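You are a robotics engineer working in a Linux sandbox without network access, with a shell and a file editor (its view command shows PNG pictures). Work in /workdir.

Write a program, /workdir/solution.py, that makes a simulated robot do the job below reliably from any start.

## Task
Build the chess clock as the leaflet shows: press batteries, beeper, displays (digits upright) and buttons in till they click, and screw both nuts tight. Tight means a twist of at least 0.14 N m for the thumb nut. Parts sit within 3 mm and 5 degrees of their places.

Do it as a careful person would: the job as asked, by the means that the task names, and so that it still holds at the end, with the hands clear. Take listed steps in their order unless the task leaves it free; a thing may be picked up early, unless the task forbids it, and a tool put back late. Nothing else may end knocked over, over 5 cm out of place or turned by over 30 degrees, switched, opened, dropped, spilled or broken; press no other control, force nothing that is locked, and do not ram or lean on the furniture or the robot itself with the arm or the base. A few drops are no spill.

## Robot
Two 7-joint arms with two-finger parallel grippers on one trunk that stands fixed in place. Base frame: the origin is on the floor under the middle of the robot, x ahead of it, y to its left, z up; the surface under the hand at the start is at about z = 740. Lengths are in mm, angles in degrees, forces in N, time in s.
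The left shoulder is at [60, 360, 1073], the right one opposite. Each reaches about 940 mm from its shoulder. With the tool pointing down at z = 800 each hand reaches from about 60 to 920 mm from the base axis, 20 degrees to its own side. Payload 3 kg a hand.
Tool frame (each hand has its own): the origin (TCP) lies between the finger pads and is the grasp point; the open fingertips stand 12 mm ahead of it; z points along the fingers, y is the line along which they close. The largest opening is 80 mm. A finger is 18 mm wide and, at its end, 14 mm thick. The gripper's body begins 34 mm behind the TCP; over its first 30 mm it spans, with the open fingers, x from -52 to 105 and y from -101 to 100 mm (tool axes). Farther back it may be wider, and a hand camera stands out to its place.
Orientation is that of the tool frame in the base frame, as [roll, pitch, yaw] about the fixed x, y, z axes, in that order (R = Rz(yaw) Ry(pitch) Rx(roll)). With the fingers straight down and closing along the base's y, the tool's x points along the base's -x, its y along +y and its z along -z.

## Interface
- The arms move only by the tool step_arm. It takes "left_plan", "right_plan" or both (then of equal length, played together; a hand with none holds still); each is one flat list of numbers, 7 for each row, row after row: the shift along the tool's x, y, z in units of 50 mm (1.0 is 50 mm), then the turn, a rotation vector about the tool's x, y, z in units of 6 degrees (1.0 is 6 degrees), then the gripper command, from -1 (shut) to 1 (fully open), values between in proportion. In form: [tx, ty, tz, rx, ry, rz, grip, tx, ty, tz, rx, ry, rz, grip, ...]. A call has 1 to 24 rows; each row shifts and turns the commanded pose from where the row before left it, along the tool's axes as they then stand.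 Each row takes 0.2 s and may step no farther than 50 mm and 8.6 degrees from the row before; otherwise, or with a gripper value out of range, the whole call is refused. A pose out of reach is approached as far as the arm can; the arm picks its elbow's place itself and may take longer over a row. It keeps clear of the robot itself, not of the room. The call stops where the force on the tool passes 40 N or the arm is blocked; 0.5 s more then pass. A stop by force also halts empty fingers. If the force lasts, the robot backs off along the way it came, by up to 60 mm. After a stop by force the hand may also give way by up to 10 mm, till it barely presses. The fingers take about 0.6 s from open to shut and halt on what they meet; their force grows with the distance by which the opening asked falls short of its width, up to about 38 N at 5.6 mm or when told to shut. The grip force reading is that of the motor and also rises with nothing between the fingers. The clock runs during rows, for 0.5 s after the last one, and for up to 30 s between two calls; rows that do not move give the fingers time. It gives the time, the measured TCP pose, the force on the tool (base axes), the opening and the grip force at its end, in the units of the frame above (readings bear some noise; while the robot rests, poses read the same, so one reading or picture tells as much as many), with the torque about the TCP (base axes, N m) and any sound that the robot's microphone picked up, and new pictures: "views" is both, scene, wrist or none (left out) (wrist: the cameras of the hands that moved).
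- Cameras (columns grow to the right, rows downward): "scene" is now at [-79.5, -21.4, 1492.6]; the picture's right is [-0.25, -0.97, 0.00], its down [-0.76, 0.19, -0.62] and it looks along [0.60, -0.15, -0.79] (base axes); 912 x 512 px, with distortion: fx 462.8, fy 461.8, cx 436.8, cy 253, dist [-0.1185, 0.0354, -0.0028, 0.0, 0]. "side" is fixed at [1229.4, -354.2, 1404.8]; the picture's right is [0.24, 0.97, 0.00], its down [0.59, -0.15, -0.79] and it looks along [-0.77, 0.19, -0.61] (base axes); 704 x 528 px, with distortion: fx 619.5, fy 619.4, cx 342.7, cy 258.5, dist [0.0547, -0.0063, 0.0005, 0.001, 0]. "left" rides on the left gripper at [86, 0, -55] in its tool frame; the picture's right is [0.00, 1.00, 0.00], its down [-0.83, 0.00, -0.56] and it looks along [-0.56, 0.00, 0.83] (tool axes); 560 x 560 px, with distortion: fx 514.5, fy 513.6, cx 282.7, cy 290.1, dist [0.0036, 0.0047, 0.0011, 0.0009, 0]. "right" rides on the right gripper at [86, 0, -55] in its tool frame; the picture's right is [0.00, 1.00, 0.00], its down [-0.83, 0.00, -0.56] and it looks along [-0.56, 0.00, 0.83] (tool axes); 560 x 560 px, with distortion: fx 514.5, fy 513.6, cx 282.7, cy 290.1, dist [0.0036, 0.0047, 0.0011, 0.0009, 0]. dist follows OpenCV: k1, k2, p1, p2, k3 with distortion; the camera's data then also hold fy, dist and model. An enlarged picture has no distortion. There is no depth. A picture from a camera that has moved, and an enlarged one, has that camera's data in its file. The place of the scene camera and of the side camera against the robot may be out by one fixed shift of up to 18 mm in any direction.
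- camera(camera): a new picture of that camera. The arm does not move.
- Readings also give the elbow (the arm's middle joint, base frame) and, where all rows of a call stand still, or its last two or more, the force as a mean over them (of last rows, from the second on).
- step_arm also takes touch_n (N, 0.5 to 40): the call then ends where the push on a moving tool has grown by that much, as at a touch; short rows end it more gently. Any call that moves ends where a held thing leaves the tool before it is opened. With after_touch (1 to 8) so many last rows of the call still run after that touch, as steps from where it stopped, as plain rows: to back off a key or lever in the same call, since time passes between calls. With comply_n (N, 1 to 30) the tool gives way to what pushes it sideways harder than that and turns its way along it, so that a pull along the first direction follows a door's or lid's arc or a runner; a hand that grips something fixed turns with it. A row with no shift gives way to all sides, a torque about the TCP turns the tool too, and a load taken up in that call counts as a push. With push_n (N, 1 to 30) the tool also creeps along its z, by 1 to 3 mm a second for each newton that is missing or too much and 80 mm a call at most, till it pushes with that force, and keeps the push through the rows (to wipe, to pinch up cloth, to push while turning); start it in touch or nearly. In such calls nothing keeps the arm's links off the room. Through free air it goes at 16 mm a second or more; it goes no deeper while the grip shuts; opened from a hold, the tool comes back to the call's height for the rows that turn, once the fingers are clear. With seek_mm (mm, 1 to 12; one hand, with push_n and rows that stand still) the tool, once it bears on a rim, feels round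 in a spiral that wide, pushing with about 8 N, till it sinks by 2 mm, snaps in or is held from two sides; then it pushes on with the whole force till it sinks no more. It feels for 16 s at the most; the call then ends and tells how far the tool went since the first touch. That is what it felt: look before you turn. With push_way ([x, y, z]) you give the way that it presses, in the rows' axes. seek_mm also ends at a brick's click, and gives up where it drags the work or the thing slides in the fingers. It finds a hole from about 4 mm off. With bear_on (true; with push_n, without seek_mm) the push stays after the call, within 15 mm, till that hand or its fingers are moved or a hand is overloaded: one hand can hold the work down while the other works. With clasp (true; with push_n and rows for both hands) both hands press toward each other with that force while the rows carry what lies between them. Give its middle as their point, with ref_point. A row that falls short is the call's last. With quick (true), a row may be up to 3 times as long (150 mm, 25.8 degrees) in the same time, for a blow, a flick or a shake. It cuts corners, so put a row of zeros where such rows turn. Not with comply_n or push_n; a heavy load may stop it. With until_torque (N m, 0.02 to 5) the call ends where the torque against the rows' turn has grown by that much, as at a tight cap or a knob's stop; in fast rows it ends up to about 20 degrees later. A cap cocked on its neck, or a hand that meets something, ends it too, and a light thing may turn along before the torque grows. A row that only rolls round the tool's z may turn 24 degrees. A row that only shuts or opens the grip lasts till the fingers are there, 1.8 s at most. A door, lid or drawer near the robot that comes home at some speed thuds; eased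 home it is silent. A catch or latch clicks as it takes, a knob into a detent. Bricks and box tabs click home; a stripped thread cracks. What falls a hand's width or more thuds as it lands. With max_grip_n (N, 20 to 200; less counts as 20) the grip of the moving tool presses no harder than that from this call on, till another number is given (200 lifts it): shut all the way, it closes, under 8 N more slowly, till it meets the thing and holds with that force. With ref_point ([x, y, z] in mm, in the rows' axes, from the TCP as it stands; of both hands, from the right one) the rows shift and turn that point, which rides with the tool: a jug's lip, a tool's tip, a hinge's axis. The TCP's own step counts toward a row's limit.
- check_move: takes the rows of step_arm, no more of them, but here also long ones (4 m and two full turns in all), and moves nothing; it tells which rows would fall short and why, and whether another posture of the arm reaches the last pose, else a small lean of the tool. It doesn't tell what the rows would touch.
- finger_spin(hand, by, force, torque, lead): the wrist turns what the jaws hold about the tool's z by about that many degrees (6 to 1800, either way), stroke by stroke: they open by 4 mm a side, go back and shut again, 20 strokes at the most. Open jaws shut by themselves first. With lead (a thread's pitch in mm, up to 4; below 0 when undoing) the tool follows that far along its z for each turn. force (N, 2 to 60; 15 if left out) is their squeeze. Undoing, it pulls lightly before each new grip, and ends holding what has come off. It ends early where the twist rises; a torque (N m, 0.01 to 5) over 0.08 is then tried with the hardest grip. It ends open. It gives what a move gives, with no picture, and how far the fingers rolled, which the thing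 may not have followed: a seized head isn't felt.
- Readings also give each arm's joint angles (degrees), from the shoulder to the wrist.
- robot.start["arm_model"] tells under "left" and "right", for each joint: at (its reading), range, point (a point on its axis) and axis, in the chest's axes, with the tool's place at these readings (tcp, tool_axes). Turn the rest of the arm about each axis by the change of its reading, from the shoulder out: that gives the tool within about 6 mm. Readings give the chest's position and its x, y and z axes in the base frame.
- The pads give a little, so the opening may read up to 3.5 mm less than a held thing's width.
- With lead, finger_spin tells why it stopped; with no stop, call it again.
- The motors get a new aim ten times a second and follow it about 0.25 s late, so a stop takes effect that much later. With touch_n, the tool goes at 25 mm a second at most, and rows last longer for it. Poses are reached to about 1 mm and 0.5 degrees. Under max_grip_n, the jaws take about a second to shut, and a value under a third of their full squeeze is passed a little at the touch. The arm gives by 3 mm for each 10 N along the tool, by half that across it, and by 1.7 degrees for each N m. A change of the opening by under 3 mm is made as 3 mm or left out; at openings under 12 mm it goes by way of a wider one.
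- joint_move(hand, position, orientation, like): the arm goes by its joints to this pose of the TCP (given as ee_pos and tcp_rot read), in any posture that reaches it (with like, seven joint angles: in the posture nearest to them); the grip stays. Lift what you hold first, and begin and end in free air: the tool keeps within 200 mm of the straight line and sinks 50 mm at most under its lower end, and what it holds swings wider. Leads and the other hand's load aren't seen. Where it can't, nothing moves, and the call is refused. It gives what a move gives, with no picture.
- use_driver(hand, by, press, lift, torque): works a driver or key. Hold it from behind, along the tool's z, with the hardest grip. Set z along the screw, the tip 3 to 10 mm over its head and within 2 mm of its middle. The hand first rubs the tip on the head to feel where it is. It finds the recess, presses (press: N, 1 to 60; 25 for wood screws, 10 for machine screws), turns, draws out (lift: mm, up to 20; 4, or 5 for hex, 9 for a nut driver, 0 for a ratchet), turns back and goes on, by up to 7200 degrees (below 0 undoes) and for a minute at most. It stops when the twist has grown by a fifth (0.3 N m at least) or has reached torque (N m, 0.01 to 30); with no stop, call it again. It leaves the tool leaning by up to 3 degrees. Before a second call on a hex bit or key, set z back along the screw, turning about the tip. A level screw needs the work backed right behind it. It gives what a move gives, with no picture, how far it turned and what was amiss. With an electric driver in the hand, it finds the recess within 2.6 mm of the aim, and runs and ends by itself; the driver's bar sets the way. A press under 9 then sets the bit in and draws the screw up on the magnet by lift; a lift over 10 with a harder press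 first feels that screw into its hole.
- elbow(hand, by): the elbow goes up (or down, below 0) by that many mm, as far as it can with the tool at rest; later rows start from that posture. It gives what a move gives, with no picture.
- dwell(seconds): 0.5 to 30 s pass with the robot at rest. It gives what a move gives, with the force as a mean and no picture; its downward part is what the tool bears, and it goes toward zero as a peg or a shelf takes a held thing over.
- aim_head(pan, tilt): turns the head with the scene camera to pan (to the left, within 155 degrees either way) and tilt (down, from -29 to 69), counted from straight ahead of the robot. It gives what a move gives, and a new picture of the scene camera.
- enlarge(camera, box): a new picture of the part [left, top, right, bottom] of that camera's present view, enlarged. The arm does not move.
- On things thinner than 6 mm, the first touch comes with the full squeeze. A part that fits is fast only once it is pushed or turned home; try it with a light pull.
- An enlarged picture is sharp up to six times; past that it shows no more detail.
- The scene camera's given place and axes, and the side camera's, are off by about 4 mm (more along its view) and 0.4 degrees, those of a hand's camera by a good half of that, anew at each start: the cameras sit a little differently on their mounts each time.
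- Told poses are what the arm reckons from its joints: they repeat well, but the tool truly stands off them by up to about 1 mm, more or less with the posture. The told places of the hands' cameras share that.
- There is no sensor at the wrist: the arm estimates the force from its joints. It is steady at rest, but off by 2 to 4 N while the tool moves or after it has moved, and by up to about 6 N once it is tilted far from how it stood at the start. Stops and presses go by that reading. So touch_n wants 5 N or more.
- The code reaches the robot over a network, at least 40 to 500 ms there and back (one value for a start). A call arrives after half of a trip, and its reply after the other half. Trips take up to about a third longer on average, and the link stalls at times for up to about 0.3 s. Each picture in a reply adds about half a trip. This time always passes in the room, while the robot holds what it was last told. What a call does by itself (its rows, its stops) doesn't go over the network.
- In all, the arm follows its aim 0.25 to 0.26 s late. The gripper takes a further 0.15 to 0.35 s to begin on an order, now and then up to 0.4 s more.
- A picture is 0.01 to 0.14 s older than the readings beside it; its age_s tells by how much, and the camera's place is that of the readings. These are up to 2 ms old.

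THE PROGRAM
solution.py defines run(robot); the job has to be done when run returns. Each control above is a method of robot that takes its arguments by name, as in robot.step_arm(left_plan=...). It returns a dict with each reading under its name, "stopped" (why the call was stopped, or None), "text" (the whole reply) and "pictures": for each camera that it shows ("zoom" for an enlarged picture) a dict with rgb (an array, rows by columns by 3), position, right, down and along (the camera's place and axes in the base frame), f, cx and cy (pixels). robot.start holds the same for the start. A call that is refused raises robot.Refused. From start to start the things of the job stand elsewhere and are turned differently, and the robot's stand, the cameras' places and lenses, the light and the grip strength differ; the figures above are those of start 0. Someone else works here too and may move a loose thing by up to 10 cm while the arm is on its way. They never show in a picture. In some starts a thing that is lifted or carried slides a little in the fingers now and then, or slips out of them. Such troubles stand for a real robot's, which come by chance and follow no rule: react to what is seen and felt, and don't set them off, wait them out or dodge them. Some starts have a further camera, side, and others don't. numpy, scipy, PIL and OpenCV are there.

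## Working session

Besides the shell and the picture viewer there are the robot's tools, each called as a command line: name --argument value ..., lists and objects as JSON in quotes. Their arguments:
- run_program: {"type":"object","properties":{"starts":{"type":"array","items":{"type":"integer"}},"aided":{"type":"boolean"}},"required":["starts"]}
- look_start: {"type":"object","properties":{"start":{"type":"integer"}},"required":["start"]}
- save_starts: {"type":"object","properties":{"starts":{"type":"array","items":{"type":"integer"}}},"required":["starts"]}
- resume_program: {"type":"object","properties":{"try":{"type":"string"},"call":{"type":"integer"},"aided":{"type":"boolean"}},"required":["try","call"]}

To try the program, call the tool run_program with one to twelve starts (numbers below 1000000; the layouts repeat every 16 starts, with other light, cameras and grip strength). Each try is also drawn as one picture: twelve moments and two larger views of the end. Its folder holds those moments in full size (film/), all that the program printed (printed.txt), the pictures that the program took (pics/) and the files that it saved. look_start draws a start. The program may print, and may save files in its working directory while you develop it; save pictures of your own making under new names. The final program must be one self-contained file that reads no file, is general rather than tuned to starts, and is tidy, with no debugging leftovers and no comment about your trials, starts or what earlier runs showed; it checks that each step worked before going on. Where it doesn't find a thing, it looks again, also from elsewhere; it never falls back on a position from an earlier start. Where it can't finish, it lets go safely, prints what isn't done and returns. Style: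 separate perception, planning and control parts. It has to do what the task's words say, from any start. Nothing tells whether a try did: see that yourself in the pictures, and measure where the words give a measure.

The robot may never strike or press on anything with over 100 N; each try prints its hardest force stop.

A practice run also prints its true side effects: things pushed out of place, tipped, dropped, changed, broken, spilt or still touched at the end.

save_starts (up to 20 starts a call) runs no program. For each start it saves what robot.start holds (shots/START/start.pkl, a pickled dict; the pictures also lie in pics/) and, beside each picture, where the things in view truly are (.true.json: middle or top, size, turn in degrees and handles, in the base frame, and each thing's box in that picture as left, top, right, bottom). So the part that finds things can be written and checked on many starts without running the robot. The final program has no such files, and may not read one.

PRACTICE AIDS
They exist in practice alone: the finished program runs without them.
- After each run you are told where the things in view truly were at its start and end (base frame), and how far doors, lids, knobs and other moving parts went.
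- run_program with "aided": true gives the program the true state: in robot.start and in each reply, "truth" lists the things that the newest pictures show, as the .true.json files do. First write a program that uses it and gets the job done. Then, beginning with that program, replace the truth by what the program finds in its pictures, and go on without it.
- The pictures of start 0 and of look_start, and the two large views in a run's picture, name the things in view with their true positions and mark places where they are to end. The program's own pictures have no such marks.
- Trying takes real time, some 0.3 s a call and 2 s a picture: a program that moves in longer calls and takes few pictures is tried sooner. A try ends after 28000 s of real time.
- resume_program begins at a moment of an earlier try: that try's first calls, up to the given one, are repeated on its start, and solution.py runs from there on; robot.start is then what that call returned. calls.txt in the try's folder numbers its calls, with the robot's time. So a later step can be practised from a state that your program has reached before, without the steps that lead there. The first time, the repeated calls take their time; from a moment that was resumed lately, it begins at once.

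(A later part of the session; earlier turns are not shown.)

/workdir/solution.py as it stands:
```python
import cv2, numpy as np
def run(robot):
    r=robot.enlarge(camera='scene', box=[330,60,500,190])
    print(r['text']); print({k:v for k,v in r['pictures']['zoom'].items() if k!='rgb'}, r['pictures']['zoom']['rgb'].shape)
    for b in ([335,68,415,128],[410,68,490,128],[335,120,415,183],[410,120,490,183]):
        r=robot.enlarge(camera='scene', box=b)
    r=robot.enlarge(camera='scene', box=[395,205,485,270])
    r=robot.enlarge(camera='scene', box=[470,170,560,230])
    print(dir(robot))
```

run_program --starts '[5]' --aided true

```text
start 5: the program ran to its end; ended at 3 s after 7 calls; force stops 0; side effects: none; picture: runs/002_start5/film.png
truly, at the start (base frame, mm): clock case middle [587.0, -93.0, 764.0], turned -87.0 degrees; circuit board middle [750.0, 259.0, 759.0], turned 14.0 degrees; rocker bar middle [572.0, -280.0, 760.0], turned -90.0 degrees; clock cover middle [726.0, -316.0, 754.0], turned -77.0 degrees; white plunger middle [601.0, -447.0, 766.0], turned -140.0 degrees; black plunger middle [651.0, -442.0, 758.0], turned 37.0 degrees; battery middle [465.0, 281.0, 747.0], turned 39.0 degrees; battery middle [554.0, 40.0, 747.0], turned 11.0 degrees; beeper middle [501.0, -156.0, 747.0], turned 67.0 degrees; clock display middle [510.0, 114.0, 751.0], turned -50.0 degrees; clock display middle [608.0, 121.0, 755.0], turned -19.0 degrees; push button middle [630.0, -330.0, 746.0], turned -166.0 degrees; push button middle [713.0, -52.0, 746.0], turned 108.0 degrees; push button middle [690.0, -147.0, 746.0], turned 5.0 degrees; push button middle [560.0, -534.0, 746.0], turned 48.0 degrees; thumb nut middle [444.0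, -299.0, 747.0], turned 174.0 degrees
truly, at the end (base frame, mm): clock case middle [587.0, -93.0, 764.0], turned -87.0 degrees; circuit board middle [750.0, 259.0, 759.0], turned 14.0 degrees; rocker bar middle [572.0, -280.0, 760.0], turned -90.0 degrees; clock cover middle [726.0, -316.0, 754.0], turned -77.0 degrees; white plunger middle [601.0, -447.0, 766.0], turned -140.0 degrees; black plunger middle [651.0, -442.0, 758.0], turned 37.0 degrees; battery middle [465.0, 281.0, 747.0], turned 39.0 degrees; battery middle [554.0, 40.0, 747.0], turned 11.0 degrees; beeper middle [501.0, -156.0, 747.0], turned 67.0 degrees; clock display middle [510.0, 114.0, 751.0], turned -50.0 degrees; clock display middle [608.0, 121.0, 755.0], turned -19.0 degrees; push button middle [630.0, -330.0, 746.0], turned -166.0 degrees; push button middle [713.0, -52.0, 746.0], turned 108.0 degrees; push button middle [690.0, -147.0, 746.0], turned 5.0 degrees; push button middle [560.0, -534.0, 746.0], turned 48.0 degrees; thumb nut middle [444.0, -299.0, 747.0], turned 174.0 degrees
3.77 times; it has an f, cx and cy of its own
{'position': array([ -74.3,  -11.3, 1496.7]), 'right': array([-0.1254, -0.9921,  0.    ]), 'down': array([-0.7505,  0.0949, -0.6541]), 'along': array([ 0.6489, -0.082 , -0.7564]), 'f': 1482.7, 'cx': 541.6, 'cy': 752.1, 'age_s': 0.093} (514, 912, 3)
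['Refused', '__class__', '__delattr__', '__dict__', '__dir__', '__doc__', '__eq__', '__firstlineno__', '__format__', '__ge__', '__getattr__', '__getattribute__', '__getstate__', '__gt__', '__hash__', '__init__', '__init_subclass__', '__le__', '__lt__', '__module__', '__ne__', '__new__', '__reduce__', '__reduce_ex__', '__repr__', '__setattr__', '__sizeof__', '__static_attributes__', '__str__', '__subclasshook__', '__weakref__', '_answer', '_n', 'start']
```

```bash
cd /workdir; ls -R runs | head -60; cat runs/002_start5/printed.txt; cat runs/002_start5/calls.txt; cat runs/002_start5/pics/001*.json
```

```text
runs:
002_start5

runs/002_start5:
calls.txt
film
film.png
pics
printed.txt
solution.py

runs/002_start5/film:
00_0s.png
01_0s.png
02_0s.png
03_0s.png
04_0s.png
05_0s.png
06_3s.png
07_3s.png
08_3s.png
09_3s.png
10_3s.png
11_3s.png

runs/002_start5/pics:
000_left.json
000_left.png
000_right.json
000_right.png
000_scene.json
000_scene.png
000_side.json
000_side.png
001_zoom.json
001_zoom.png
002_zoom.json
002_zoom.png
003_zoom.json
003_zoom.png
004_zoom.json
004_zoom.png
005_zoom.json
005_zoom.png
006_zoom.json
006_zoom.png
007_zoom.json
007_zoom.png
3.77 times; it has an f, cx and cy of its own
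{'position': array([ -74.3,  -11.3, 1496.7]), 'right': array([-0.1254, -0.9921,  0.    ]), 'down': array([-0.7505,  0.0949, -0.6541]), 'along': array([ 0.6489, -0.082 , -0.7564]), 'f': 1482.7, 'cx': 541.6, 'cy': 752.1, 'age_s': 0.093} (514, 912, 3)
['Refused', '__class__', '__delattr__', '__dict__', '__dir__', '__doc__', '__eq__', '__firstlineno__', '__format__', '__ge__', '__getattr__', '__getattribute__', '__getstate__', '__gt__', '__hash__', '__init__', '__init_subclass__', '__le__', '__lt__', '__module__', '__ne__', '__new__', '__reduce__', '__reduce_ex__', '__repr__', '__setattr__', '__sizeof__', '__static_attributes__', '__str__', '__subclasshook__', '__weakref__', '_answer', '_n', 'start']
1 0.2 s enlarge
2 0.7 s enlarge
3 1.1 s enlarge
4 1.5 s enlarge
5 1.8 s enlarge
6 2.2 s enlarge
7 2.6 s enlarge
{"position": [-74.3, -11.3, 1496.7], "right": [-0.1254, -0.9921, 0.0], "down": [-0.7505, 0.0949, -0.6541], "along": [0.6489, -0.082, -0.7564], "f": 1482.7, "cx": 541.6, "cy": 752.1, "age_s": 0.093}
```

View /workdir/runs/002_start5/pics/001_zoom.png

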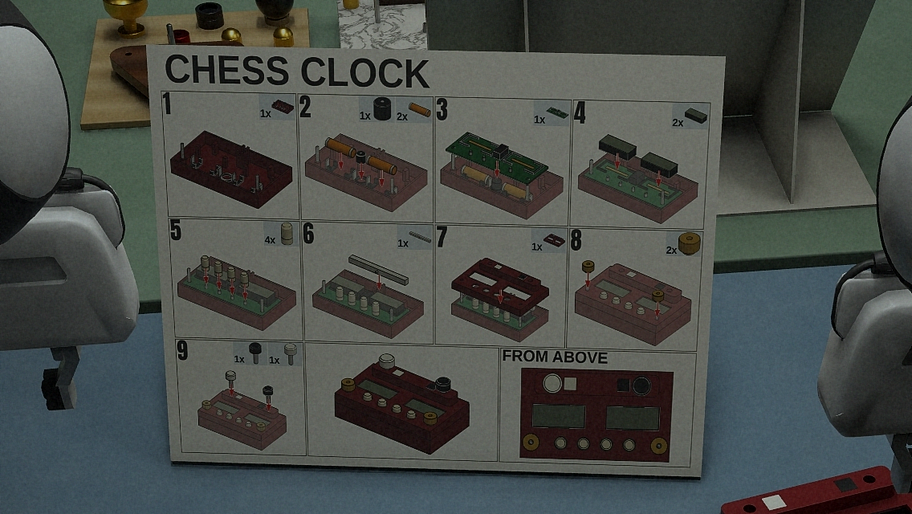

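View /workdir/runs/002_start5/pics/006_zoom.png

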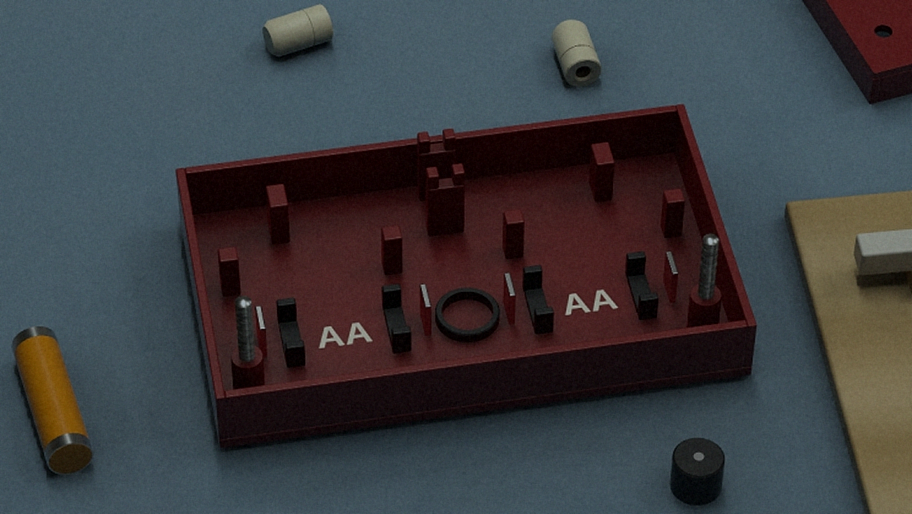

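```bash
cd /workdir; python3 -c "
import cv2,numpy as np
ims=[cv2.imread(f'runs/002_start5/pics/00{i}_zoom.png') for i in (2,3,4,5)]
m=np.vstack([np.hstack(ims[:2]),np.hstack(ims[2:])])
cv2.imwrite('tmp/a.png',np.clip(m*1.9,0,255).astype('uint8'))
"
```

```text
(no output)
```

View /workdir/tmp/a.png

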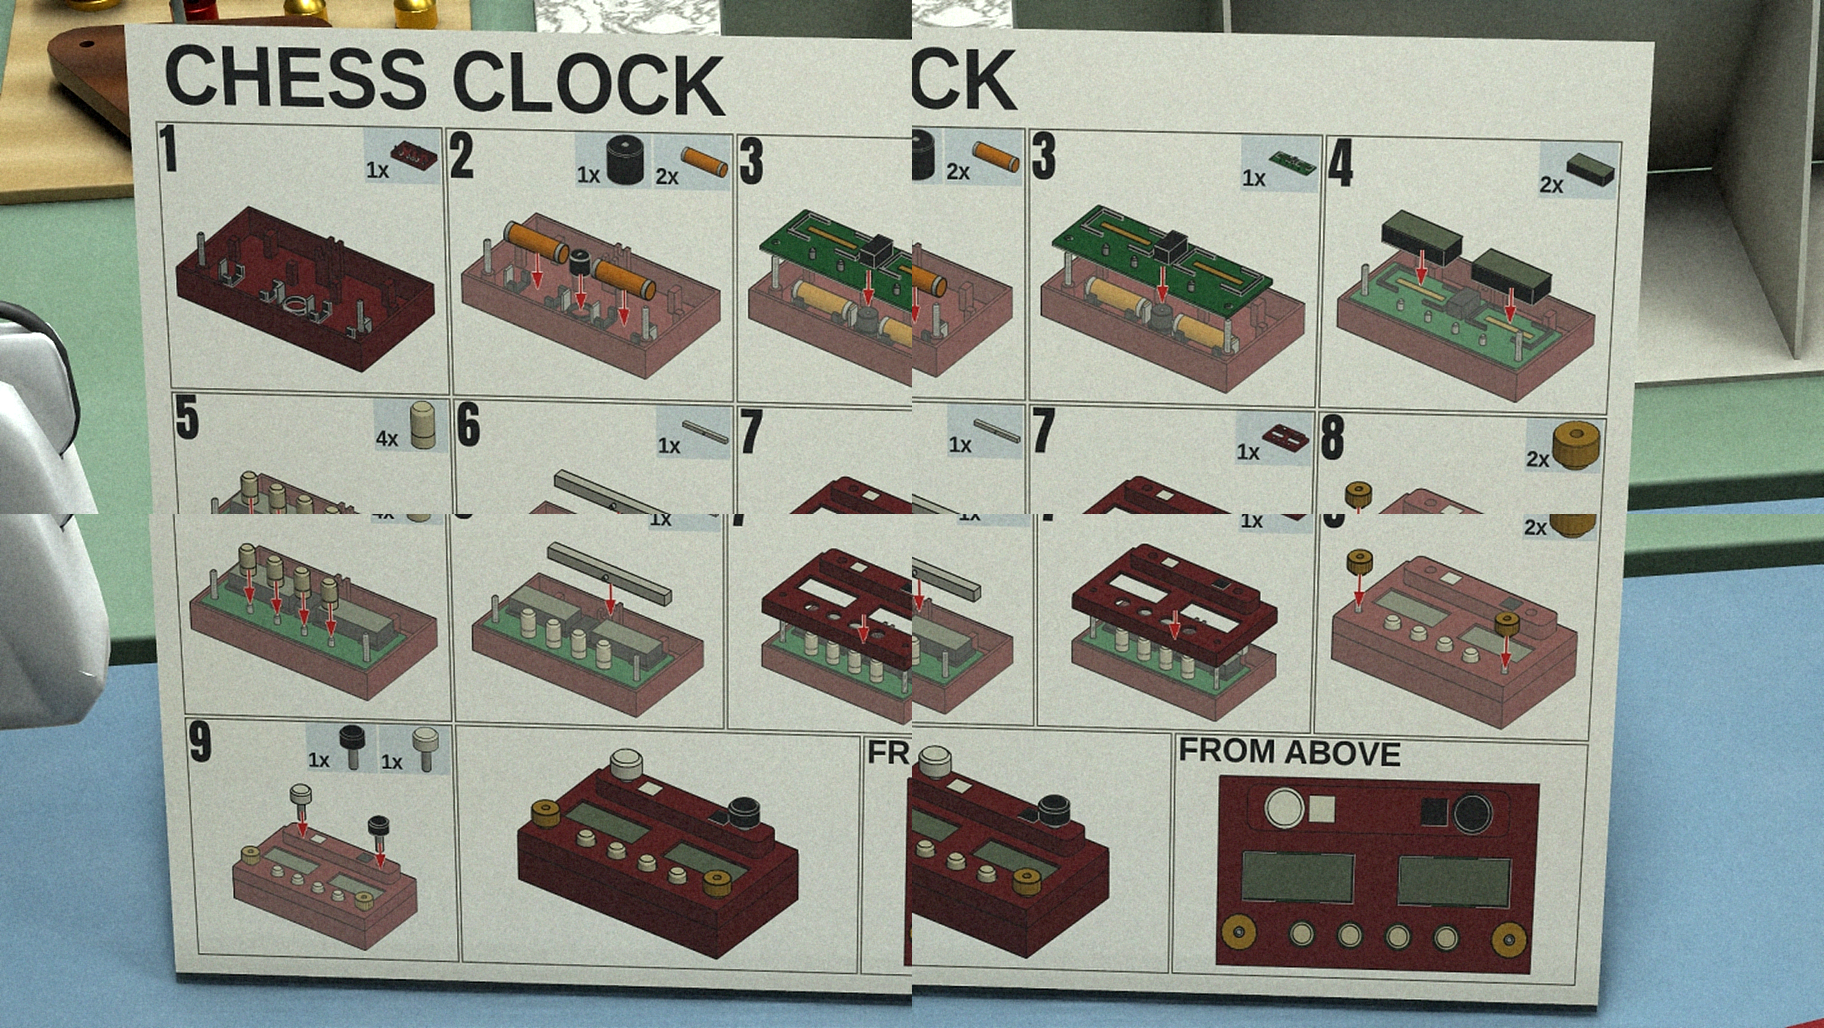

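```bash
cd /workdir; mkdir -p dev; cat > dev/base.py <<'E'
import cv2, numpy as np, pickle, time
from scipy.spatial.transform import Rotation as Rot
def rpy(v): return Rot.from_euler('xyz', v, degrees=True).as_matrix()
def rv(v): return Rot.from_rotvec(v, degrees=True).as_matrix()
def Rz(a): return rv([0,0,a])
def down(yaw, tilt=0):
    "yaw 0: camera toward the robot. tilt>0: camera side lower"
    return Rz(yaw) @ np.diag([-1.,1,-1]) @ rv([0,-tilt,0])
class Bot:
    def __init__(s, robot):
        s.r=robot; s.last=robot.start; s.grip={'left':1.,'right':1.}; s.log=[]
    def pose(s,h): return np.array(s.last[h+'_ee_pos']), rpy(s.last[h+'_tcp_rot'])
    def call(s,name,**k):
        r=getattr(s.r,name)(**k)
        if 'left_ee_pos' in r: s.last=r
        return r
    def rows(s,h,p,R,step=45,turn=8):
        p0,R0=s.pose(h); w=Rot.from_matrix(R0.T@R).as_rotvec(degrees=True)
        n=max(1,int(np.ceil(max(np.linalg.norm(p-p0)/step,np.linalg.norm(w)/turn))))
        return [list((R0@rv(w*i/n)).T@(p-p0)/n/50)+list(w/n/6)+[s.grip[h]] for i in range(n)]
    def move(s,h,p,R=None,step=45,turn=8,**k):
        p=np.array(p,float); R=s.pose(h)[1] if R is None else R
        rows=s.rows(h,p,R,step,turn)
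        while rows:
            r=s.call('step_arm',**{h+'_plan':[float(x) for row in rows[:24] for x in row]},**k); rows=rows[24:]
            if r['stopped']: print('stopped',r['stopped']); break
        return r
    def setgrip(s,h,w,**k):
        s.grip[h]=w/40-1
        return s.call('step_arm',**{h+'_plan':[0,0,0,0,0,0,s.grip[h]]},**k)
    def shot(s,cam,tag='',box=None):
        r=s.call('camera',camera=cam) if box is None else s.call('enlarge',camera=cam,box=box)
        p=list(r['pictures'].values())[0]
        s.log.append(dict(tag=tag,cam=cam,pic=p,truth=r.get('truth'),read={k:v for k,v in s.last.items() if k not in('pictures','truth')}))
        return p
    def look(s,h,pt,yaw,tilt,dist,tag='',**k):
        R=down(yaw,tilt); al=R@np.array([-.56,0,.83]); p=np.array(pt)-al*dist-R@np.array([86,0,-55])
        s.move(h,p,R); e=np.linalg.norm(s.pose(h)[0]-p)
        print(tag,yaw,tilt,p.round(),'err',e.round(2),s.last[h+'_joint angles'])
        return s.shot(h,tag,**k)
    def save(s): pickle.dump(s.log,open('log.pkl','wb'))
E
cat dev/base.py > solution.py; cat >> solution.py <<'E'
def run(robot):
    b=Bot(robot); t0=time.time()
    print(robot.start['truth'])
    T=robot.start['truth']
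    if isinstance(T,dict): T=T['things']
    def find(n,i=0): return [t for t in T if t['name']==n][i]
    b.move('left',[500,420,1000])
    c=np.array(find('clock case')['centre'])+[0,0,-10]
    for yaw,tilt,d in ((0,34,220),(0,0,210),(90,0,220),(-90,0,220),(160,0,220),(45,-15,220)):
        b.look('right',c,yaw,tilt,d,'case',box=[20,20,540,540])
    c=np.array(find('clock cover')['centre'])
    for yaw,tilt,d in ((0,34,220),(0,0,210),(90,0,220),(-70,0,220)):
        b.look('right',c,yaw,tilt,d,'cover',box=[20,20,540,540])
    b.move('right',[500,-400,1000],down(0))
    c=np.array(find('circuit board')['centre'])
    for yaw,tilt,d in ((0,34,200),(0,0,200),(90,0,200),(-80,0,200),(-80,-20,200)):
        b.look('left',c,yaw,tilt,d,'board',box=[20,20,540,540])
    print(b.last['text'])
    print(time.time()-t0)
    b.save()
E
```

```text
(no output)
```

run_program --starts '[4]' --aided true

```text
start 4: the program ran to its end; ended at 69 s after 32 calls; force stops 0; side effects: none; picture: runs/003_start4/film.png
truly, at the start (base frame, mm): clock case middle [610.0, -30.0, 764.0], turned -90.0 degrees; circuit board middle [599.0, 169.0, 763.0], turned -168.0 degrees; rocker bar middle [572.0, -230.0, 760.0], turned -90.0 degrees; clock cover middle [790.0, -337.0, 754.0], turned -30.0 degrees; white plunger middle [481.0, -50.0, 758.0], turned 117.0 degrees; black plunger middle [426.0, -258.0, 758.0], turned -174.0 degrees; battery middle [499.0, 58.0, 747.0], turned -48.0 degrees; battery middle [760.0, 169.0, 747.0], turned 135.0 degrees; beeper middle [516.0, -90.0, 747.0], turned 152.0 degrees; clock display middle [433.0, 202.0, 747.0], turned 110.0 degrees; clock display middle [698.0, 4.0, 747.0], turned 77.0 degrees; push button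 middle [760.0, -60.0, 746.0], turned -87.0 degrees; push button middle [541.0, -288.0, 754.0], turned -166.0 degrees; push button middle [548.0, -136.0, 746.0], turned -2.0 degrees; push button middle [690.0, -477.0, 746.0], turned -175.0 degrees; thumb nut middle [449.0, -437.0, 747.0], turned 173.0 degrees
truly, at the end (base frame, mm): clock case middle [610.0, -30.0, 764.0], turned -90.0 degrees; circuit board middle [599.0, 169.0, 763.0], turned -168.0 degrees; rocker bar middle [572.0, -230.0, 760.0], turned -90.0 degrees; clock cover middle [790.0, -337.0, 754.0], turned -30.0 degrees; white plunger middle [481.0, -50.0, 758.0], turned 117.0 degrees; black plunger middle [426.0, -258.0, 758.0], turned -174.0 degrees; battery middle [499.0, 58.0, 747.0], turned -48.0 degrees; battery middle [760.0, 169.0, 747.0], turned 135.0 degrees; beeper middle [516.0, -90.0, 747.0], turned 152.0 degrees; clock display middle [433.0, 202.0, 747.0], turned 110.0 degrees; clock display middle [698.0, 4.0, 747.0], turned 77.0 degrees; push button middle [760.0, -60.0, 746.0], turned -87.0 degrees; push button middle [541.0, -288.0, 754.0], turned -166.0 degrees; push button middle [548.0, -136.0, 746.0], turned -2.0 degrees; push button middle [690.0, -477.0, 746.0], turned -175.0 degrees; thumb nut middle [449.0, -437.0, 747.0], turned 173.0 degrees
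on', 'centre': [548.0, -136.0, 746.0], 'size': [13.0, 13.0, 22.0], 'yaw': -2.0, 'tilt': 90, 'foot_top_z': [740.0, 753.0]}, {'name': 'push button', 'centre': [690.0, -477.0, 746.0], 'size': [13.0, 13.0, 22.0], 'yaw': -175.0, 'tilt': 90, 'foot_top_z': [740.0, 753.0]}, {'name': 'thumb nut', 'centre': [449.0, -437.0, 747.0], 'size': [20.0, 20.0, 14.0], 'yaw': 173.0, 'tilt': 0, 'foot_top_z': [740.0, 754.0]}]
case 0 34 [508. -30. 839.] err 1.18 [-9.4, 30.6, 46.4, 130.4, -100.6, 36.7, 118.4]
case 0 0 [578. -30. 873.] err 0.71 [-20.1, 45.4, 58.2, 109.9, -48.6, 53.7, 62.1]
case 90 0 [610. -67. 882.] err 0.22 [-29.6, 54.9, 67.7, 106.9, -59.1, 62.3, -27.7]
case -90 0 [610.   7. 882.] err 0.3 [-22.9, 73.1, 78.8, 96.1, -74.0, 77.5, -199.9]
case 160 0 [645. -43. 882.] err 1.48 [-25.4, 65.6, 72.0, 95.5, -66.3, 71.4, -97.7]
case 45 -15 [608. -32. 887.] err 0.87 [-12.2, 54.7, 59.1, 89.6, -46.6, 79.8, 12.6]
cover 0 34 [ 688. -337.  839.] err 1.25 [-42.1, 40.8, 38.9, 115.8, -106.5, 14.7, 84.3]
cover 0 0 [ 758. -337.  873.] err 1.12 [-37.1, 54.4, 51.4, 87.5, -46.1, 61.6, 25.5]
cover 90 0 [ 790. -374.  882.] err 0.49 [-40.6, 64.8, 61.3, 77.1, -57.2, 70.7, -65.9]
cover -70 0 [ 777. -302.  882.] err 0.59 [-26.0, 51.4, 41.5, 82.5, -36.8, 60.0, 93.8]
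board 0 34 [515. 169. 840.] err 0.28 [-39.2, 27.6, 57.1, 141.4, -116.4, 30.5, 118.5]
board 0 0 [573. 169. 874.] err 0.35 [-43.5, 39.8, 65.0, 124.4, -50.1, 49.0, 53.5]
board 90 0 [599. 143. 874.] err 1.2 [5.5, 22.9, 16.4, 120.4, -10.4, 38.0, 118.7]
board -80 0 [594. 195. 874.] err 1.64 [-28.6, 27.3, 45.9, 123.9, -30.2, 40.5, -42.2]
board -80 -20 [601. 156. 876.] err 0.57 [-9.4, 32.6, 37.9, 109.3, -40.1, 64.1, -29.2]
time_s: 67.9
left_ee_pos: [601.6, 156.0, 875.8]
left_tcp_rot: [180.0, -20.1, 100.4]
left_contact_force: [-0.4, 0.4, 0.6]
left_wrist_torque: [-0.24, -0.24, -0.07]
left_grip_width: 79.9
left_grasp_force: 0.0
left_joint angles: [-9.4, 32.6, 37.9, 109.3, -40.1, 64.1, -29.2]
left_elbow: [290.0, 347.0, 1304.0]
right_ee_pos: [500.0, -400.7, 1000.4]
right_tcp_rot: [-180.0, 0.1, -179.9]
right_contact_force: [0.0, 0.3, 2.4]
right_wrist_torque: [-0.13, -0.03, -0.25]
right_grip_width: 79.9
right_grasp_force: 0.2
right_joint angles: [-115.5, 33.3, 112.4, 141.9, -36.8, 58.0, 22.3]
right_elbow: [65.0, -525.0, 1355.0]
left joints allow a turn about the tool's z of: [190.0, -160.0]
chest position: [0.3, 0.2, 1072.9]
chest axes: [[1.0, 0.0, -0.0002], [0.0, 1.0, -0.0001], [0.0002, 0.0001, 1.0]]
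head pan, tilt: [-12.2, 49.5]
20.13019561767578
```

```bash
cd /workdir; ls runs/003*/ runs/003*/pics; cat runs/003*/printed.txt | cut -c1-1500
```

```text
runs/003_start4/:
calls.txt
film
film.png
log.pkl
pics
printed.txt
solution.py

runs/003_start4/pics:
000_left.json
000_left.png
000_right.json
000_right.png
000_scene.json
000_scene.png
000_side.json
000_side.png
004_zoom.json
004_zoom.png
006_zoom.json
006_zoom.png
009_zoom.json
009_zoom.png
012_zoom.json
012_zoom.png
014_zoom.json
014_zoom.png
017_zoom.json
017_zoom.png
019_zoom.json
019_zoom.png
022_zoom.json
022_zoom.png
024_zoom.json
024_zoom.png
027_zoom.json
027_zoom.png
031_zoom.json
031_zoom.png
033_zoom.json
033_zoom.png
036_zoom.json
036_zoom.png
039_zoom.json
039_zoom.png
041_zoom.json
041_zoom.png
[{'name': 'clock case', 'centre': [610.0, -30.0, 764.0], 'size': [170.0, 100.0, 49.0], 'yaw': -90.0, 'tilt': 0, 'foot_top_z': [740.0, 789.0]}, {'name': 'circuit board', 'centre': [599.0, 169.0, 763.0], 'size': [160.0, 60.0, 14.0], 'yaw': -168.0, 'tilt': 6, 'foot_top_z': [752.0, 774.0]}, {'name': 'rocker bar', 'centre': [572.0, -230.0, 760.0], 'size': [120.0, 20.0, 10.0], 'yaw': -90.0, 'tilt': 0, 'foot_top_z': [755.0, 765.0]}, {'name': 'clock cover', 'centre': [790.0, -337.0, 754.0], 'size': [170.0, 100.0, 28.0], 'yaw': -30.0, 'tilt': 0, 'foot_top_z': [740.0, 768.0]}, {'name': 'white plunger', 'centre': [481.0, -50.0, 758.0], 'size': [22.0, 22.0, 37.0], 'yaw': 117.0, 'tilt': 0, 'foot_top_z': [740.0, 777.0]}, {'name': 'black plunger', 'centre': [426.0, -258.0, 758.0], 'size': [22.0, 22.0, 37.0], 'yaw': -174.0, 'tilt': 0, 'foot_top_z': [740.0, 777.0]}, {'name': 'battery', 'centre': [499.0, 58.0, 747.0], 'size': [50.0, 14.0, 15.0], 'yaw': -48.0, 'tilt': 0, 'foot_top_z': [740.0, 754.0]}, {'name': 'battery', 'centre':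 [760.0, 169.0, 747.0], 'size': [50.0, 14.0, 15.0], 'yaw': 135.0, 'tilt': 0, 'foot_top_z': [740.0, 754.0]}, {'name': 'beeper', 'centre': [516.0, -90.0, 747.0], 'size': [16.0, 16.0, 15.0], 'yaw': 152.0, 'tilt': 0, 'foot_top_z': [740.0, 755.0]}, {'name': 'clock display', 'centre': [433.0, 202.0, 747.0], 'size': [58.0, 24.0, 14.0], 'yaw': 110.0, 'tilt': 0, 'foot_top_z': [740.0, 754.0]}, {'name': 'clock display', 'centre': [698.0, 4.0, 747.0], 'size': [58.0, 24.0, 14.0], '
case 0 34 [508. -30. 839.] err 1.18 [-9.4, 30.6, 46.4, 130.4, -100.6, 36.7, 118.4]
case 0 0 [578. -30. 873.] err 0.71 [-20.1, 45.4, 58.2, 109.9, -48.6, 53.7, 62.1]
case 90 0 [610. -67. 882.] err 0.22 [-29.6, 54.9, 67.7, 106.9, -59.1, 62.3, -27.7]
case -90 0 [610.   7. 882.] err 0.3 [-22.9, 73.1, 78.8, 96.1, -74.0, 77.5, -199.9]
case 160 0 [645. -43. 882.] err 1.48 [-25.4, 65.6, 72.0, 95.5, -66.3, 71.4, -97.7]
case 45 -15 [608. -32. 887.] err 0.87 [-12.2, 54.7, 59.1, 89.6, -46.6, 79.8, 12.6]
cover 0 34 [ 688. -337.  839.] err 1.25 [-42.1, 40.8, 38.9, 115.8, -106.5, 14.7, 84.3]
cover 0 0 [ 758. -337.  873.] err 1.12 [-37.1, 54.4, 51.4, 87.5, -46.1, 61.6, 25.5]
cover 90 0 [ 790. -374.  882.] err 0.49 [-40.6, 64.8, 61.3, 77.1, -57.2, 70.7, -65.9]
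cover -70 0 [ 777. -302.  882.] err 0.59 [-26.0, 51.4, 41.5, 82.5, -36.8, 60.0, 93.8]
board 0 34 [515. 169. 840.] err 0.28 [-39.2, 27.6, 57.1, 141.4, -116.4, 30.5, 118.5]
board 0 0 [573. 169. 874.] err 0.35 [-43.5, 39.8, 65.0, 124.4, -50.1, 49.0, 53.5]
board 90 0 [599. 143. 874.] err 1.2 [5.5, 22.9, 16.4, 120.4, -10.4, 38.0, 118.7]
board -80 0 [594. 195. 874.] err 1.64 [-28.6, 27.3, 45.9, 123.9, -30.2, 40.5, -42.2]
board -80 -20 [601. 156. 876.] err 0.57 [-9.4, 32.6, 37.9, 109.3, -40.1, 64.1, -29.2]
time_s: 67.9
left_ee_pos: [601.6, 156.0, 875.8]
left_tcp_rot: [180.0, -20.1, 100.4]
left_contact_force: [-0.4, 0.4, 0.6]
left_wrist_torque: [-0.24, -0.24, -0.07]
left_grip_width: 79.9
left_grasp_force: 0.0
left_joint angles: [-9.4, 32.6, 37.9, 109.3, -40.1, 64.1, -29.2]
left_elbow: [290.0, 347.0, 1304.0]
right_ee_pos: [500.0, -400.7, 1000.4]
right_tcp_rot: [-180.0, 0.1, -179.9]
right_contact_force: [0.0, 0.3, 2.4]
right_wrist_torque: [-0.13, -0.03, -0.25]
right_grip_width: 79.9
right_grasp_force: 0.2
right_joint angles: [-115.5, 33.3, 112.4, 141.9, -36.8, 58.0, 22.3]
right_elbow: [65.0, -525.0, 1355.0]
left joints allow a turn about the tool's z of: [190.0, -160.0]
chest position: [0.3, 0.2, 1072.9]
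chest axes: [[1.0, 0.0, -0.0002], [0.0, 1.0, -0.0001], [0.0002, 0.0001, 1.0]]
head pan, tilt: [-12.2, 49.5]
20.13019561767578
```

```bash
cd /workdir; cat > dev/mont.py <<'E'
import sys,cv2,numpy as np,pickle
def mont(ims,cols,out,gain=1,size=None):
    if size: ims=[cv2.resize(i,(size,int(size*i.shape[0]/i.shape[1])),interpolation=cv2.INTER_AREA) for i in ims]
    h=max(i.shape[0] for i in ims); w=max(i.shape[1] for i in ims)
    rows=-(-len(ims)//cols); M=np.zeros((rows*h,cols*w,3),np.uint8)
    for k,i in enumerate(ims): M[k//cols*h:k//cols*h+i.shape[0],k%cols*w:k%cols*w+i.shape[1]]=np.clip(i*float(gain),0,255)
    cv2.imwrite(out,M)
if __name__=='__main__':
    L=pickle.load(open(sys.argv[1]+'/log.pkl','rb')); idx=eval(sys.argv[2])
    mont([L[i]['pic']['rgb'][...,::-1] for i in idx],int(sys.argv[3]),'tmp/a.png',float(sys.argv[4]) if len(sys.argv)>4 else 1,int(sys.argv[5]) if len(sys.argv)>5 else None)
E
python3 dev/mont.py runs/003_start4 "range(6)" 3 1.2; python3 -c "
import pickle
L=pickle.load(open('runs/003_start4/log.pkl','rb')); p=L[0]['pic']; print(p['rgb'].shape,{k:v for k,v in p.items() if k!='rgb'})"
```

```text
(560, 560, 3) {'position': array([404.7, -29.3, 836.7]), 'right': array([ 0.0022,  1.    , -0.0025]), 'down': array([0.3761, 0.0015, 0.9266]), 'along': array([ 0.9266, -0.0031, -0.3761]), 'f': 553.8, 'cx': 283.2, 'cy': 291.2, 'age_s': 0.045}
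```

View /workdir/tmp/a.png

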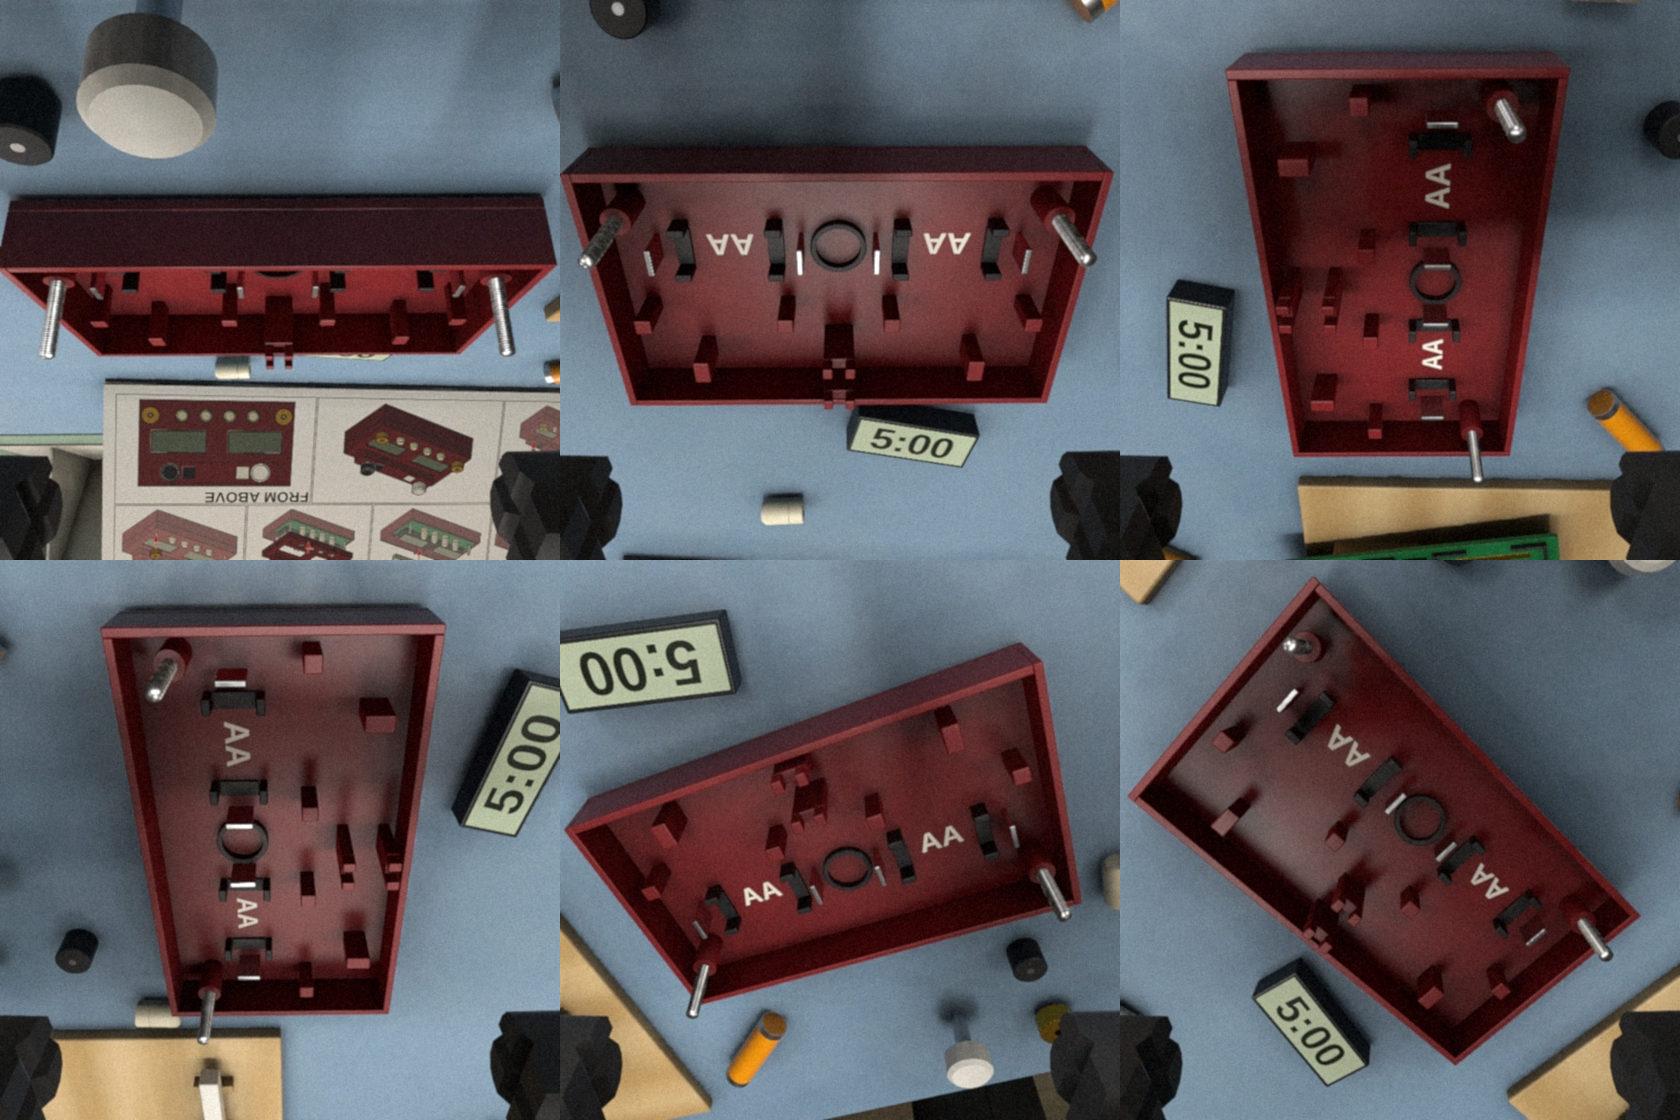

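```bash
cd /workdir; python3 dev/mont.py runs/003_start4 "[7,8,9,11,12,14]" 3 1.2
```

```text
(no output)
```

View /workdir/tmp/a.png

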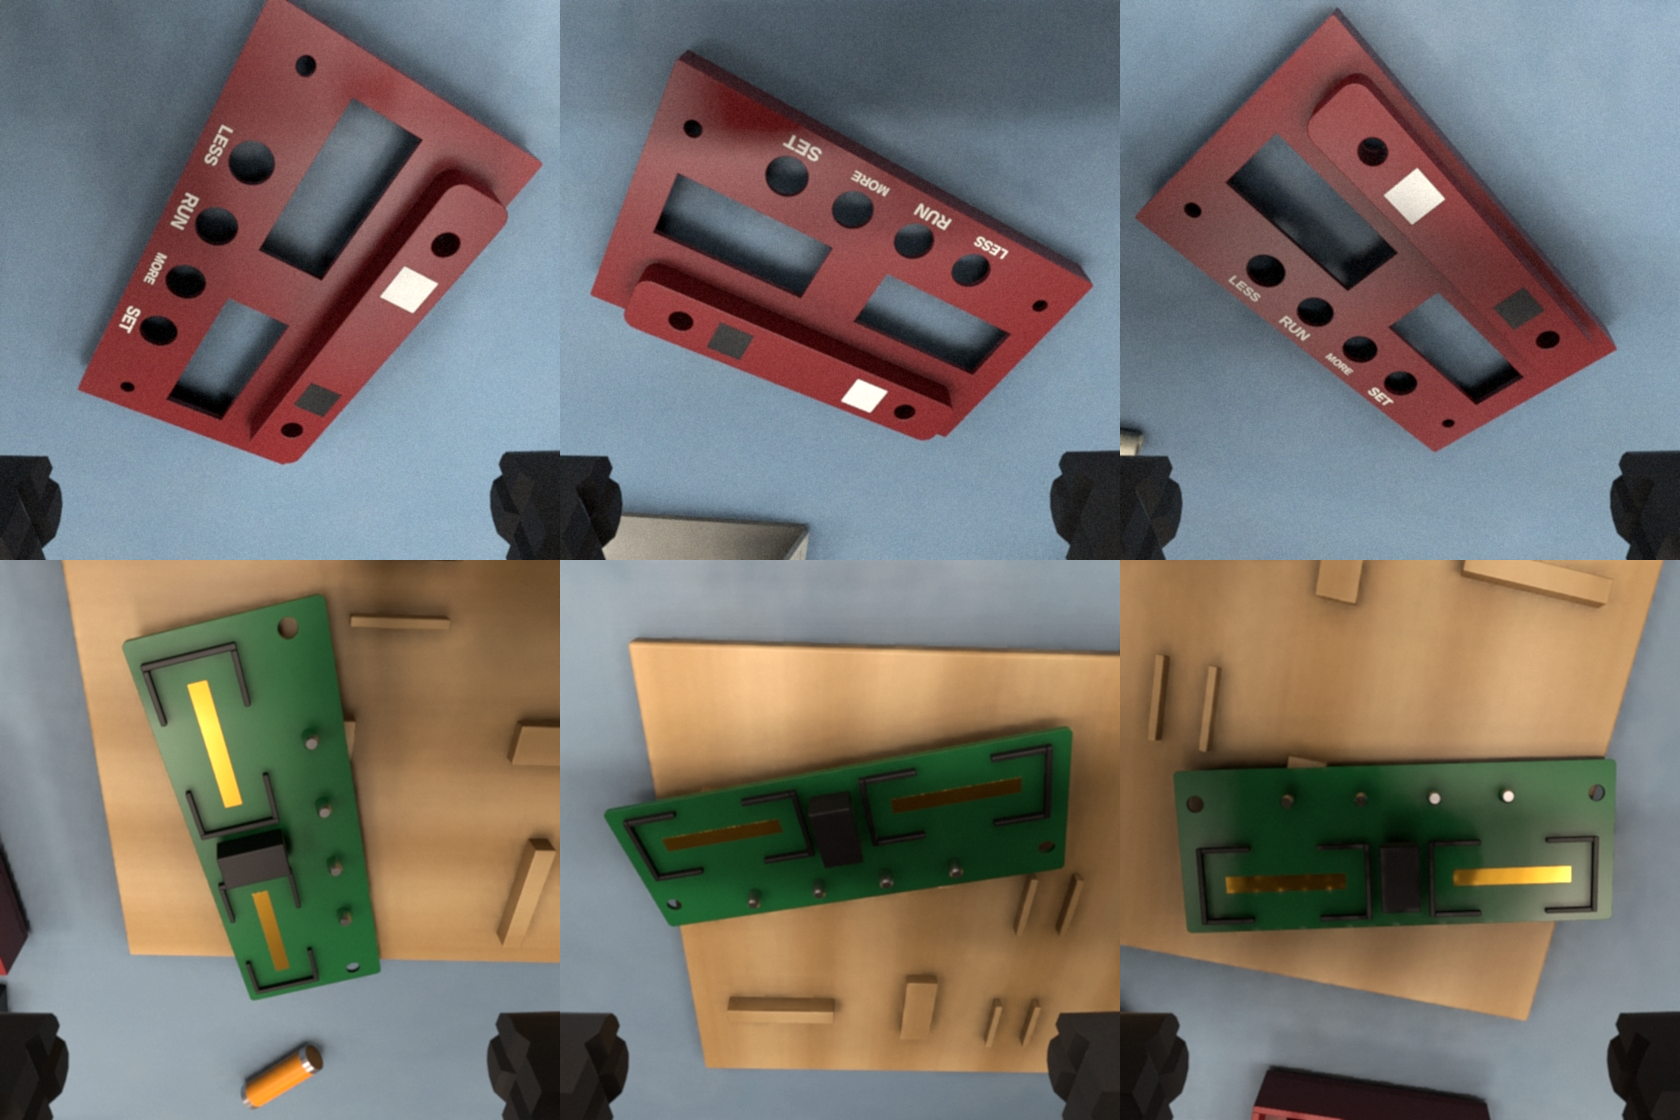

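```bash
cd /workdir; cat dev/base.py > solution.py; cat >> solution.py <<'E'
def run(robot):
    b=Bot(robot); t0=time.time()
    T=robot.start['truth']
    def find(n,i=0): return [t for t in T if t['name']==n][i]
    def bx(s): return [283-s,290-s,283+s,290+s]
    b.move('left',[500,450,1000])
    for n,i,s in (('push button',2,45),('white plunger',0,70),('beeper',0,45),('thumb nut',0,47),('rocker bar',0,200)):
        c=np.array(find(n,i)['centre'])
        b.move('right',b.pose('right')[0]+[0,0,40])
        for yaw,tilt,d in ((0,-34,190),(0,25,200),(70,10,200)):
            b.look('right',c,yaw,tilt,d,n,box=bx(s))
    b.move('right',[500,-400,1000],down(0))
    for n,i,s in (('battery',0,90),('clock display',0,100)):
        c=np.array(find(n,i)['centre'])
        b.move('left',b.pose('left')[0]*[1,1,0]+[0,0,900])
        for yaw,tilt,d in ((0,-34,190),(0,25,200),(-70,10,200)):
            b.look('left',c,yaw,tilt,d,n,box=bx(s))
    # the right hand seen by the left camera
    b.move('left',[550,300,1050],down(0))
    b.move('right',[550,-150,1000],down(0))
    b.setgrip('right',20)
    b.look('left',[550,-150,1050],-90,56,420,'hand')
    b.look('left',[550,-150,1010],-90,56,280,'hand',box=bx(100))
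    b.move('left',b.pose('left')[0]+[0,100,0])
    b.move('right',[550,-150,1000],down(90))
    b.look('left',[550,-150,1050],-90,56,420,'hand')
    b.look('left',[550,-150,1010],-90,56,280,'hand',box=bx(100))
    b.shot('right','own')
    b.setgrip('right',0)
    b.shot('right','own')
    print(time.time()-t0)
    b.save()
E
```

```text
(no output)
```

run_program --starts '[4]' --aided true

```text
start 4: the program ran to its end; ended at 126 s after 67 calls; force stops 0; side effects: none; picture: runs/004_start4/film.png
truly, at the start (base frame, mm): clock case middle [610.0, -30.0, 764.0], turned -90.0 degrees; circuit board middle [599.0, 169.0, 763.0], turned -168.0 degrees; rocker bar middle [572.0, -230.0, 760.0], turned -90.0 degrees; clock cover middle [790.0, -337.0, 754.0], turned -30.0 degrees; white plunger middle [481.0, -50.0, 758.0], turned 117.0 degrees; black plunger middle [426.0, -258.0, 758.0], turned -174.0 degrees; battery middle [499.0, 58.0, 747.0], turned -48.0 degrees; battery middle [760.0, 169.0, 747.0], turned 135.0 degrees; beeper middle [516.0, -90.0, 747.0], turned 152.0 degrees; clock display middle [433.0, 202.0, 747.0], turned 110.0 degrees; clock display middle [698.0, 4.0, 747.0], turned 77.0 degrees; push button middle [760.0, -60.0, 746.0], turned -87.0 degrees; push button middle [541.0, -288.0, 754.0], turned -166.0 degrees; push button middle [548.0, -136.0, 746.0], turned -2.0 degrees; push button middle [690.0, -477.0, 746.0], turned -175.0 degrees; thumb nut middle [449.0, -437.0, 747.0], turned 173.0 degrees
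truly, at the end (base frame, mm): clock case middle [610.0, -30.0, 764.0], turned -90.0 degrees; circuit board middle [599.0, 169.0, 763.0], turned -168.0 degrees; rocker bar middle [572.0, -230.0, 760.0], turned -90.0 degrees; clock cover middle [790.0, -337.0, 754.0], turned -30.0 degrees; white plunger middle [481.0, -50.0, 758.0], turned 117.0 degrees; black plunger middle [426.0, -258.0, 758.0], turned -174.0 degrees; battery middle [499.0, 58.0, 747.0], turned -48.0 degrees; battery middle [760.0, 169.0, 747.0], turned 135.0 degrees; beeper middle [516.0, -90.0, 747.0], turned 152.0 degrees; clock display middle [433.0, 202.0, 747.0], turned 110.0 degrees; clock display middle [698.0, 4.0, 747.0], turned 77.0 degrees; push button middle [760.0, -60.0, 746.0], turned -87.0 degrees; push button middle [541.0, -288.0, 754.0], turned -166.0 degrees; push button middle [548.0, -136.0, 746.0], turned -2.0 degrees; push button middle [690.0, -477.0, 746.0], turned -175.0 degrees; thumb nut middle [449.0, -437.0, 747.0], turned 173.0 degrees
push button 0 -34 [ 589. -136.  843.] err 1.28 [10.5, 41.2, 10.6, 91.7, 4.4, 79.8, 18.6]
push button 0 25 [ 478. -136.  836.] err 0.65 [72.7, 22.8, -51.4, 144.3, -74.7, -7.0, 103.0]
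push button 70 10 [ 533. -178.  851.] err 1.17 [-36.9, 24.7, 51.7, 139.4, -29.7, 21.7, -31.5]
white plunger 0 -34 [522. -50. 855.] err 0.34 [-4.8, 43.0, 39.2, 99.7, -8.3, 75.2, 37.6]
white plunger 0 25 [411. -50. 848.] err 1.03 [22.8, 11.3, 15.0, 145.1, -80.5, 17.6, 113.8]
white plunger 70 10 [466. -92. 863.] err 0.71 [-30.4, 20.8, 57.1, 143.8, -31.2, 20.0, -17.4]
beeper 0 -34 [557. -90. 844.] err 0.99 [-7.3, 46.2, 38.0, 95.4, -11.3, 77.8, 34.0]
beeper 0 25 [446. -90. 837.] err 0.82 [20.3, 13.7, 9.6, 143.4, -88.2, 14.1, 114.5]
beeper 70 10 [ 501. -132.  852.] err 0.25 [-34.3, 24.8, 54.6, 140.9, -34.2, 21.9, -21.5]
thumb nut 0 -34 [ 490. -437.  844.] err 2.12 [-45.1, 27.6, 37.8, 123.0, -21.0, 71.4, 7.5]
thumb nut 0 25 [ 379. -437.  837.] err 1.19 [91.2, 21.3, -87.7, 164.9, 123.3, 21.4, -112.6]
thumb nut 70 10 [ 434. -479.  852.] err 0.82 [69.1, 23.4, -82.3, 152.8, 59.3, 39.1, -134.3]
rocker bar 0 -34 [ 613. -230.  857.] err 1.73 [57.1, 63.0, -63.5, 88.3, 48.8, 99.9, -17.4]
rocker bar 0 25 [ 502. -230.  850.] err 1.31 [107.6, 53.8, -73.3, 146.7, 105.5, 32.1, -49.4]
rocker bar 70 10 [ 557. -272.  865.] err 0.81 [86.1, 52.5, -78.3, 133.2, 77.3, 61.1, -111.8]
battery 0 -34 [540.  58. 844.] err 1.25 [28.6, 38.0, -1.3, 96.2, 15.9, 77.2, 19.4]
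battery 0 25 [429.  58. 837.] err 1.04 [92.0, 22.4, -53.6, 148.9, -42.4, -1.9, 86.4]
battery -70 10 [484. 100. 852.] err 2.07 [-13.7, 17.7, 40.8, 142.4, -15.3, 17.5, -31.0]
clock display 0 -34 [474. 202. 844.] err 0.67 [-14.4, 25.9, 32.1, 124.0, -3.3, 66.6, 21.1]
clock display 0 25 [363. 202. 837.] err 1.27 [131.9, 39.3, -70.7, 161.3, 116.1, 14.7, -45.8]
clock display -70 10 [418. 244. 852.] err 0.17 [114.9, 40.5, -87.3, 156.6, 80.2, 47.3, -110.3]
hand -90 56 [ 550.  177. 1090.] err 0.76 [111.9, 15.1, -111.9, 129.5, 72.9, 79.6, -122.6]
hand -90 56 [ 550.   37. 1051.] err 0.74 [97.2, 13.5, -78.3, 126.3, 82.7, 63.6, -119.4]
hand -90 56 [ 550.  177. 1090.] err 0.35 [109.9, 16.1, -110.4, 129.4, 73.6, 80.8, -122.8]
hand -90 56 [ 550.   37. 1051.] err 1.2 [97.6, 15.7, -79.7, 126.1, 84.3, 66.2, -120.0]
38.79436445236206
```

```bash
cd /workdir; python3 dev/mont.py runs/004_start4 "range(12)" 4 1.2 450
```

```text
(no output)
```

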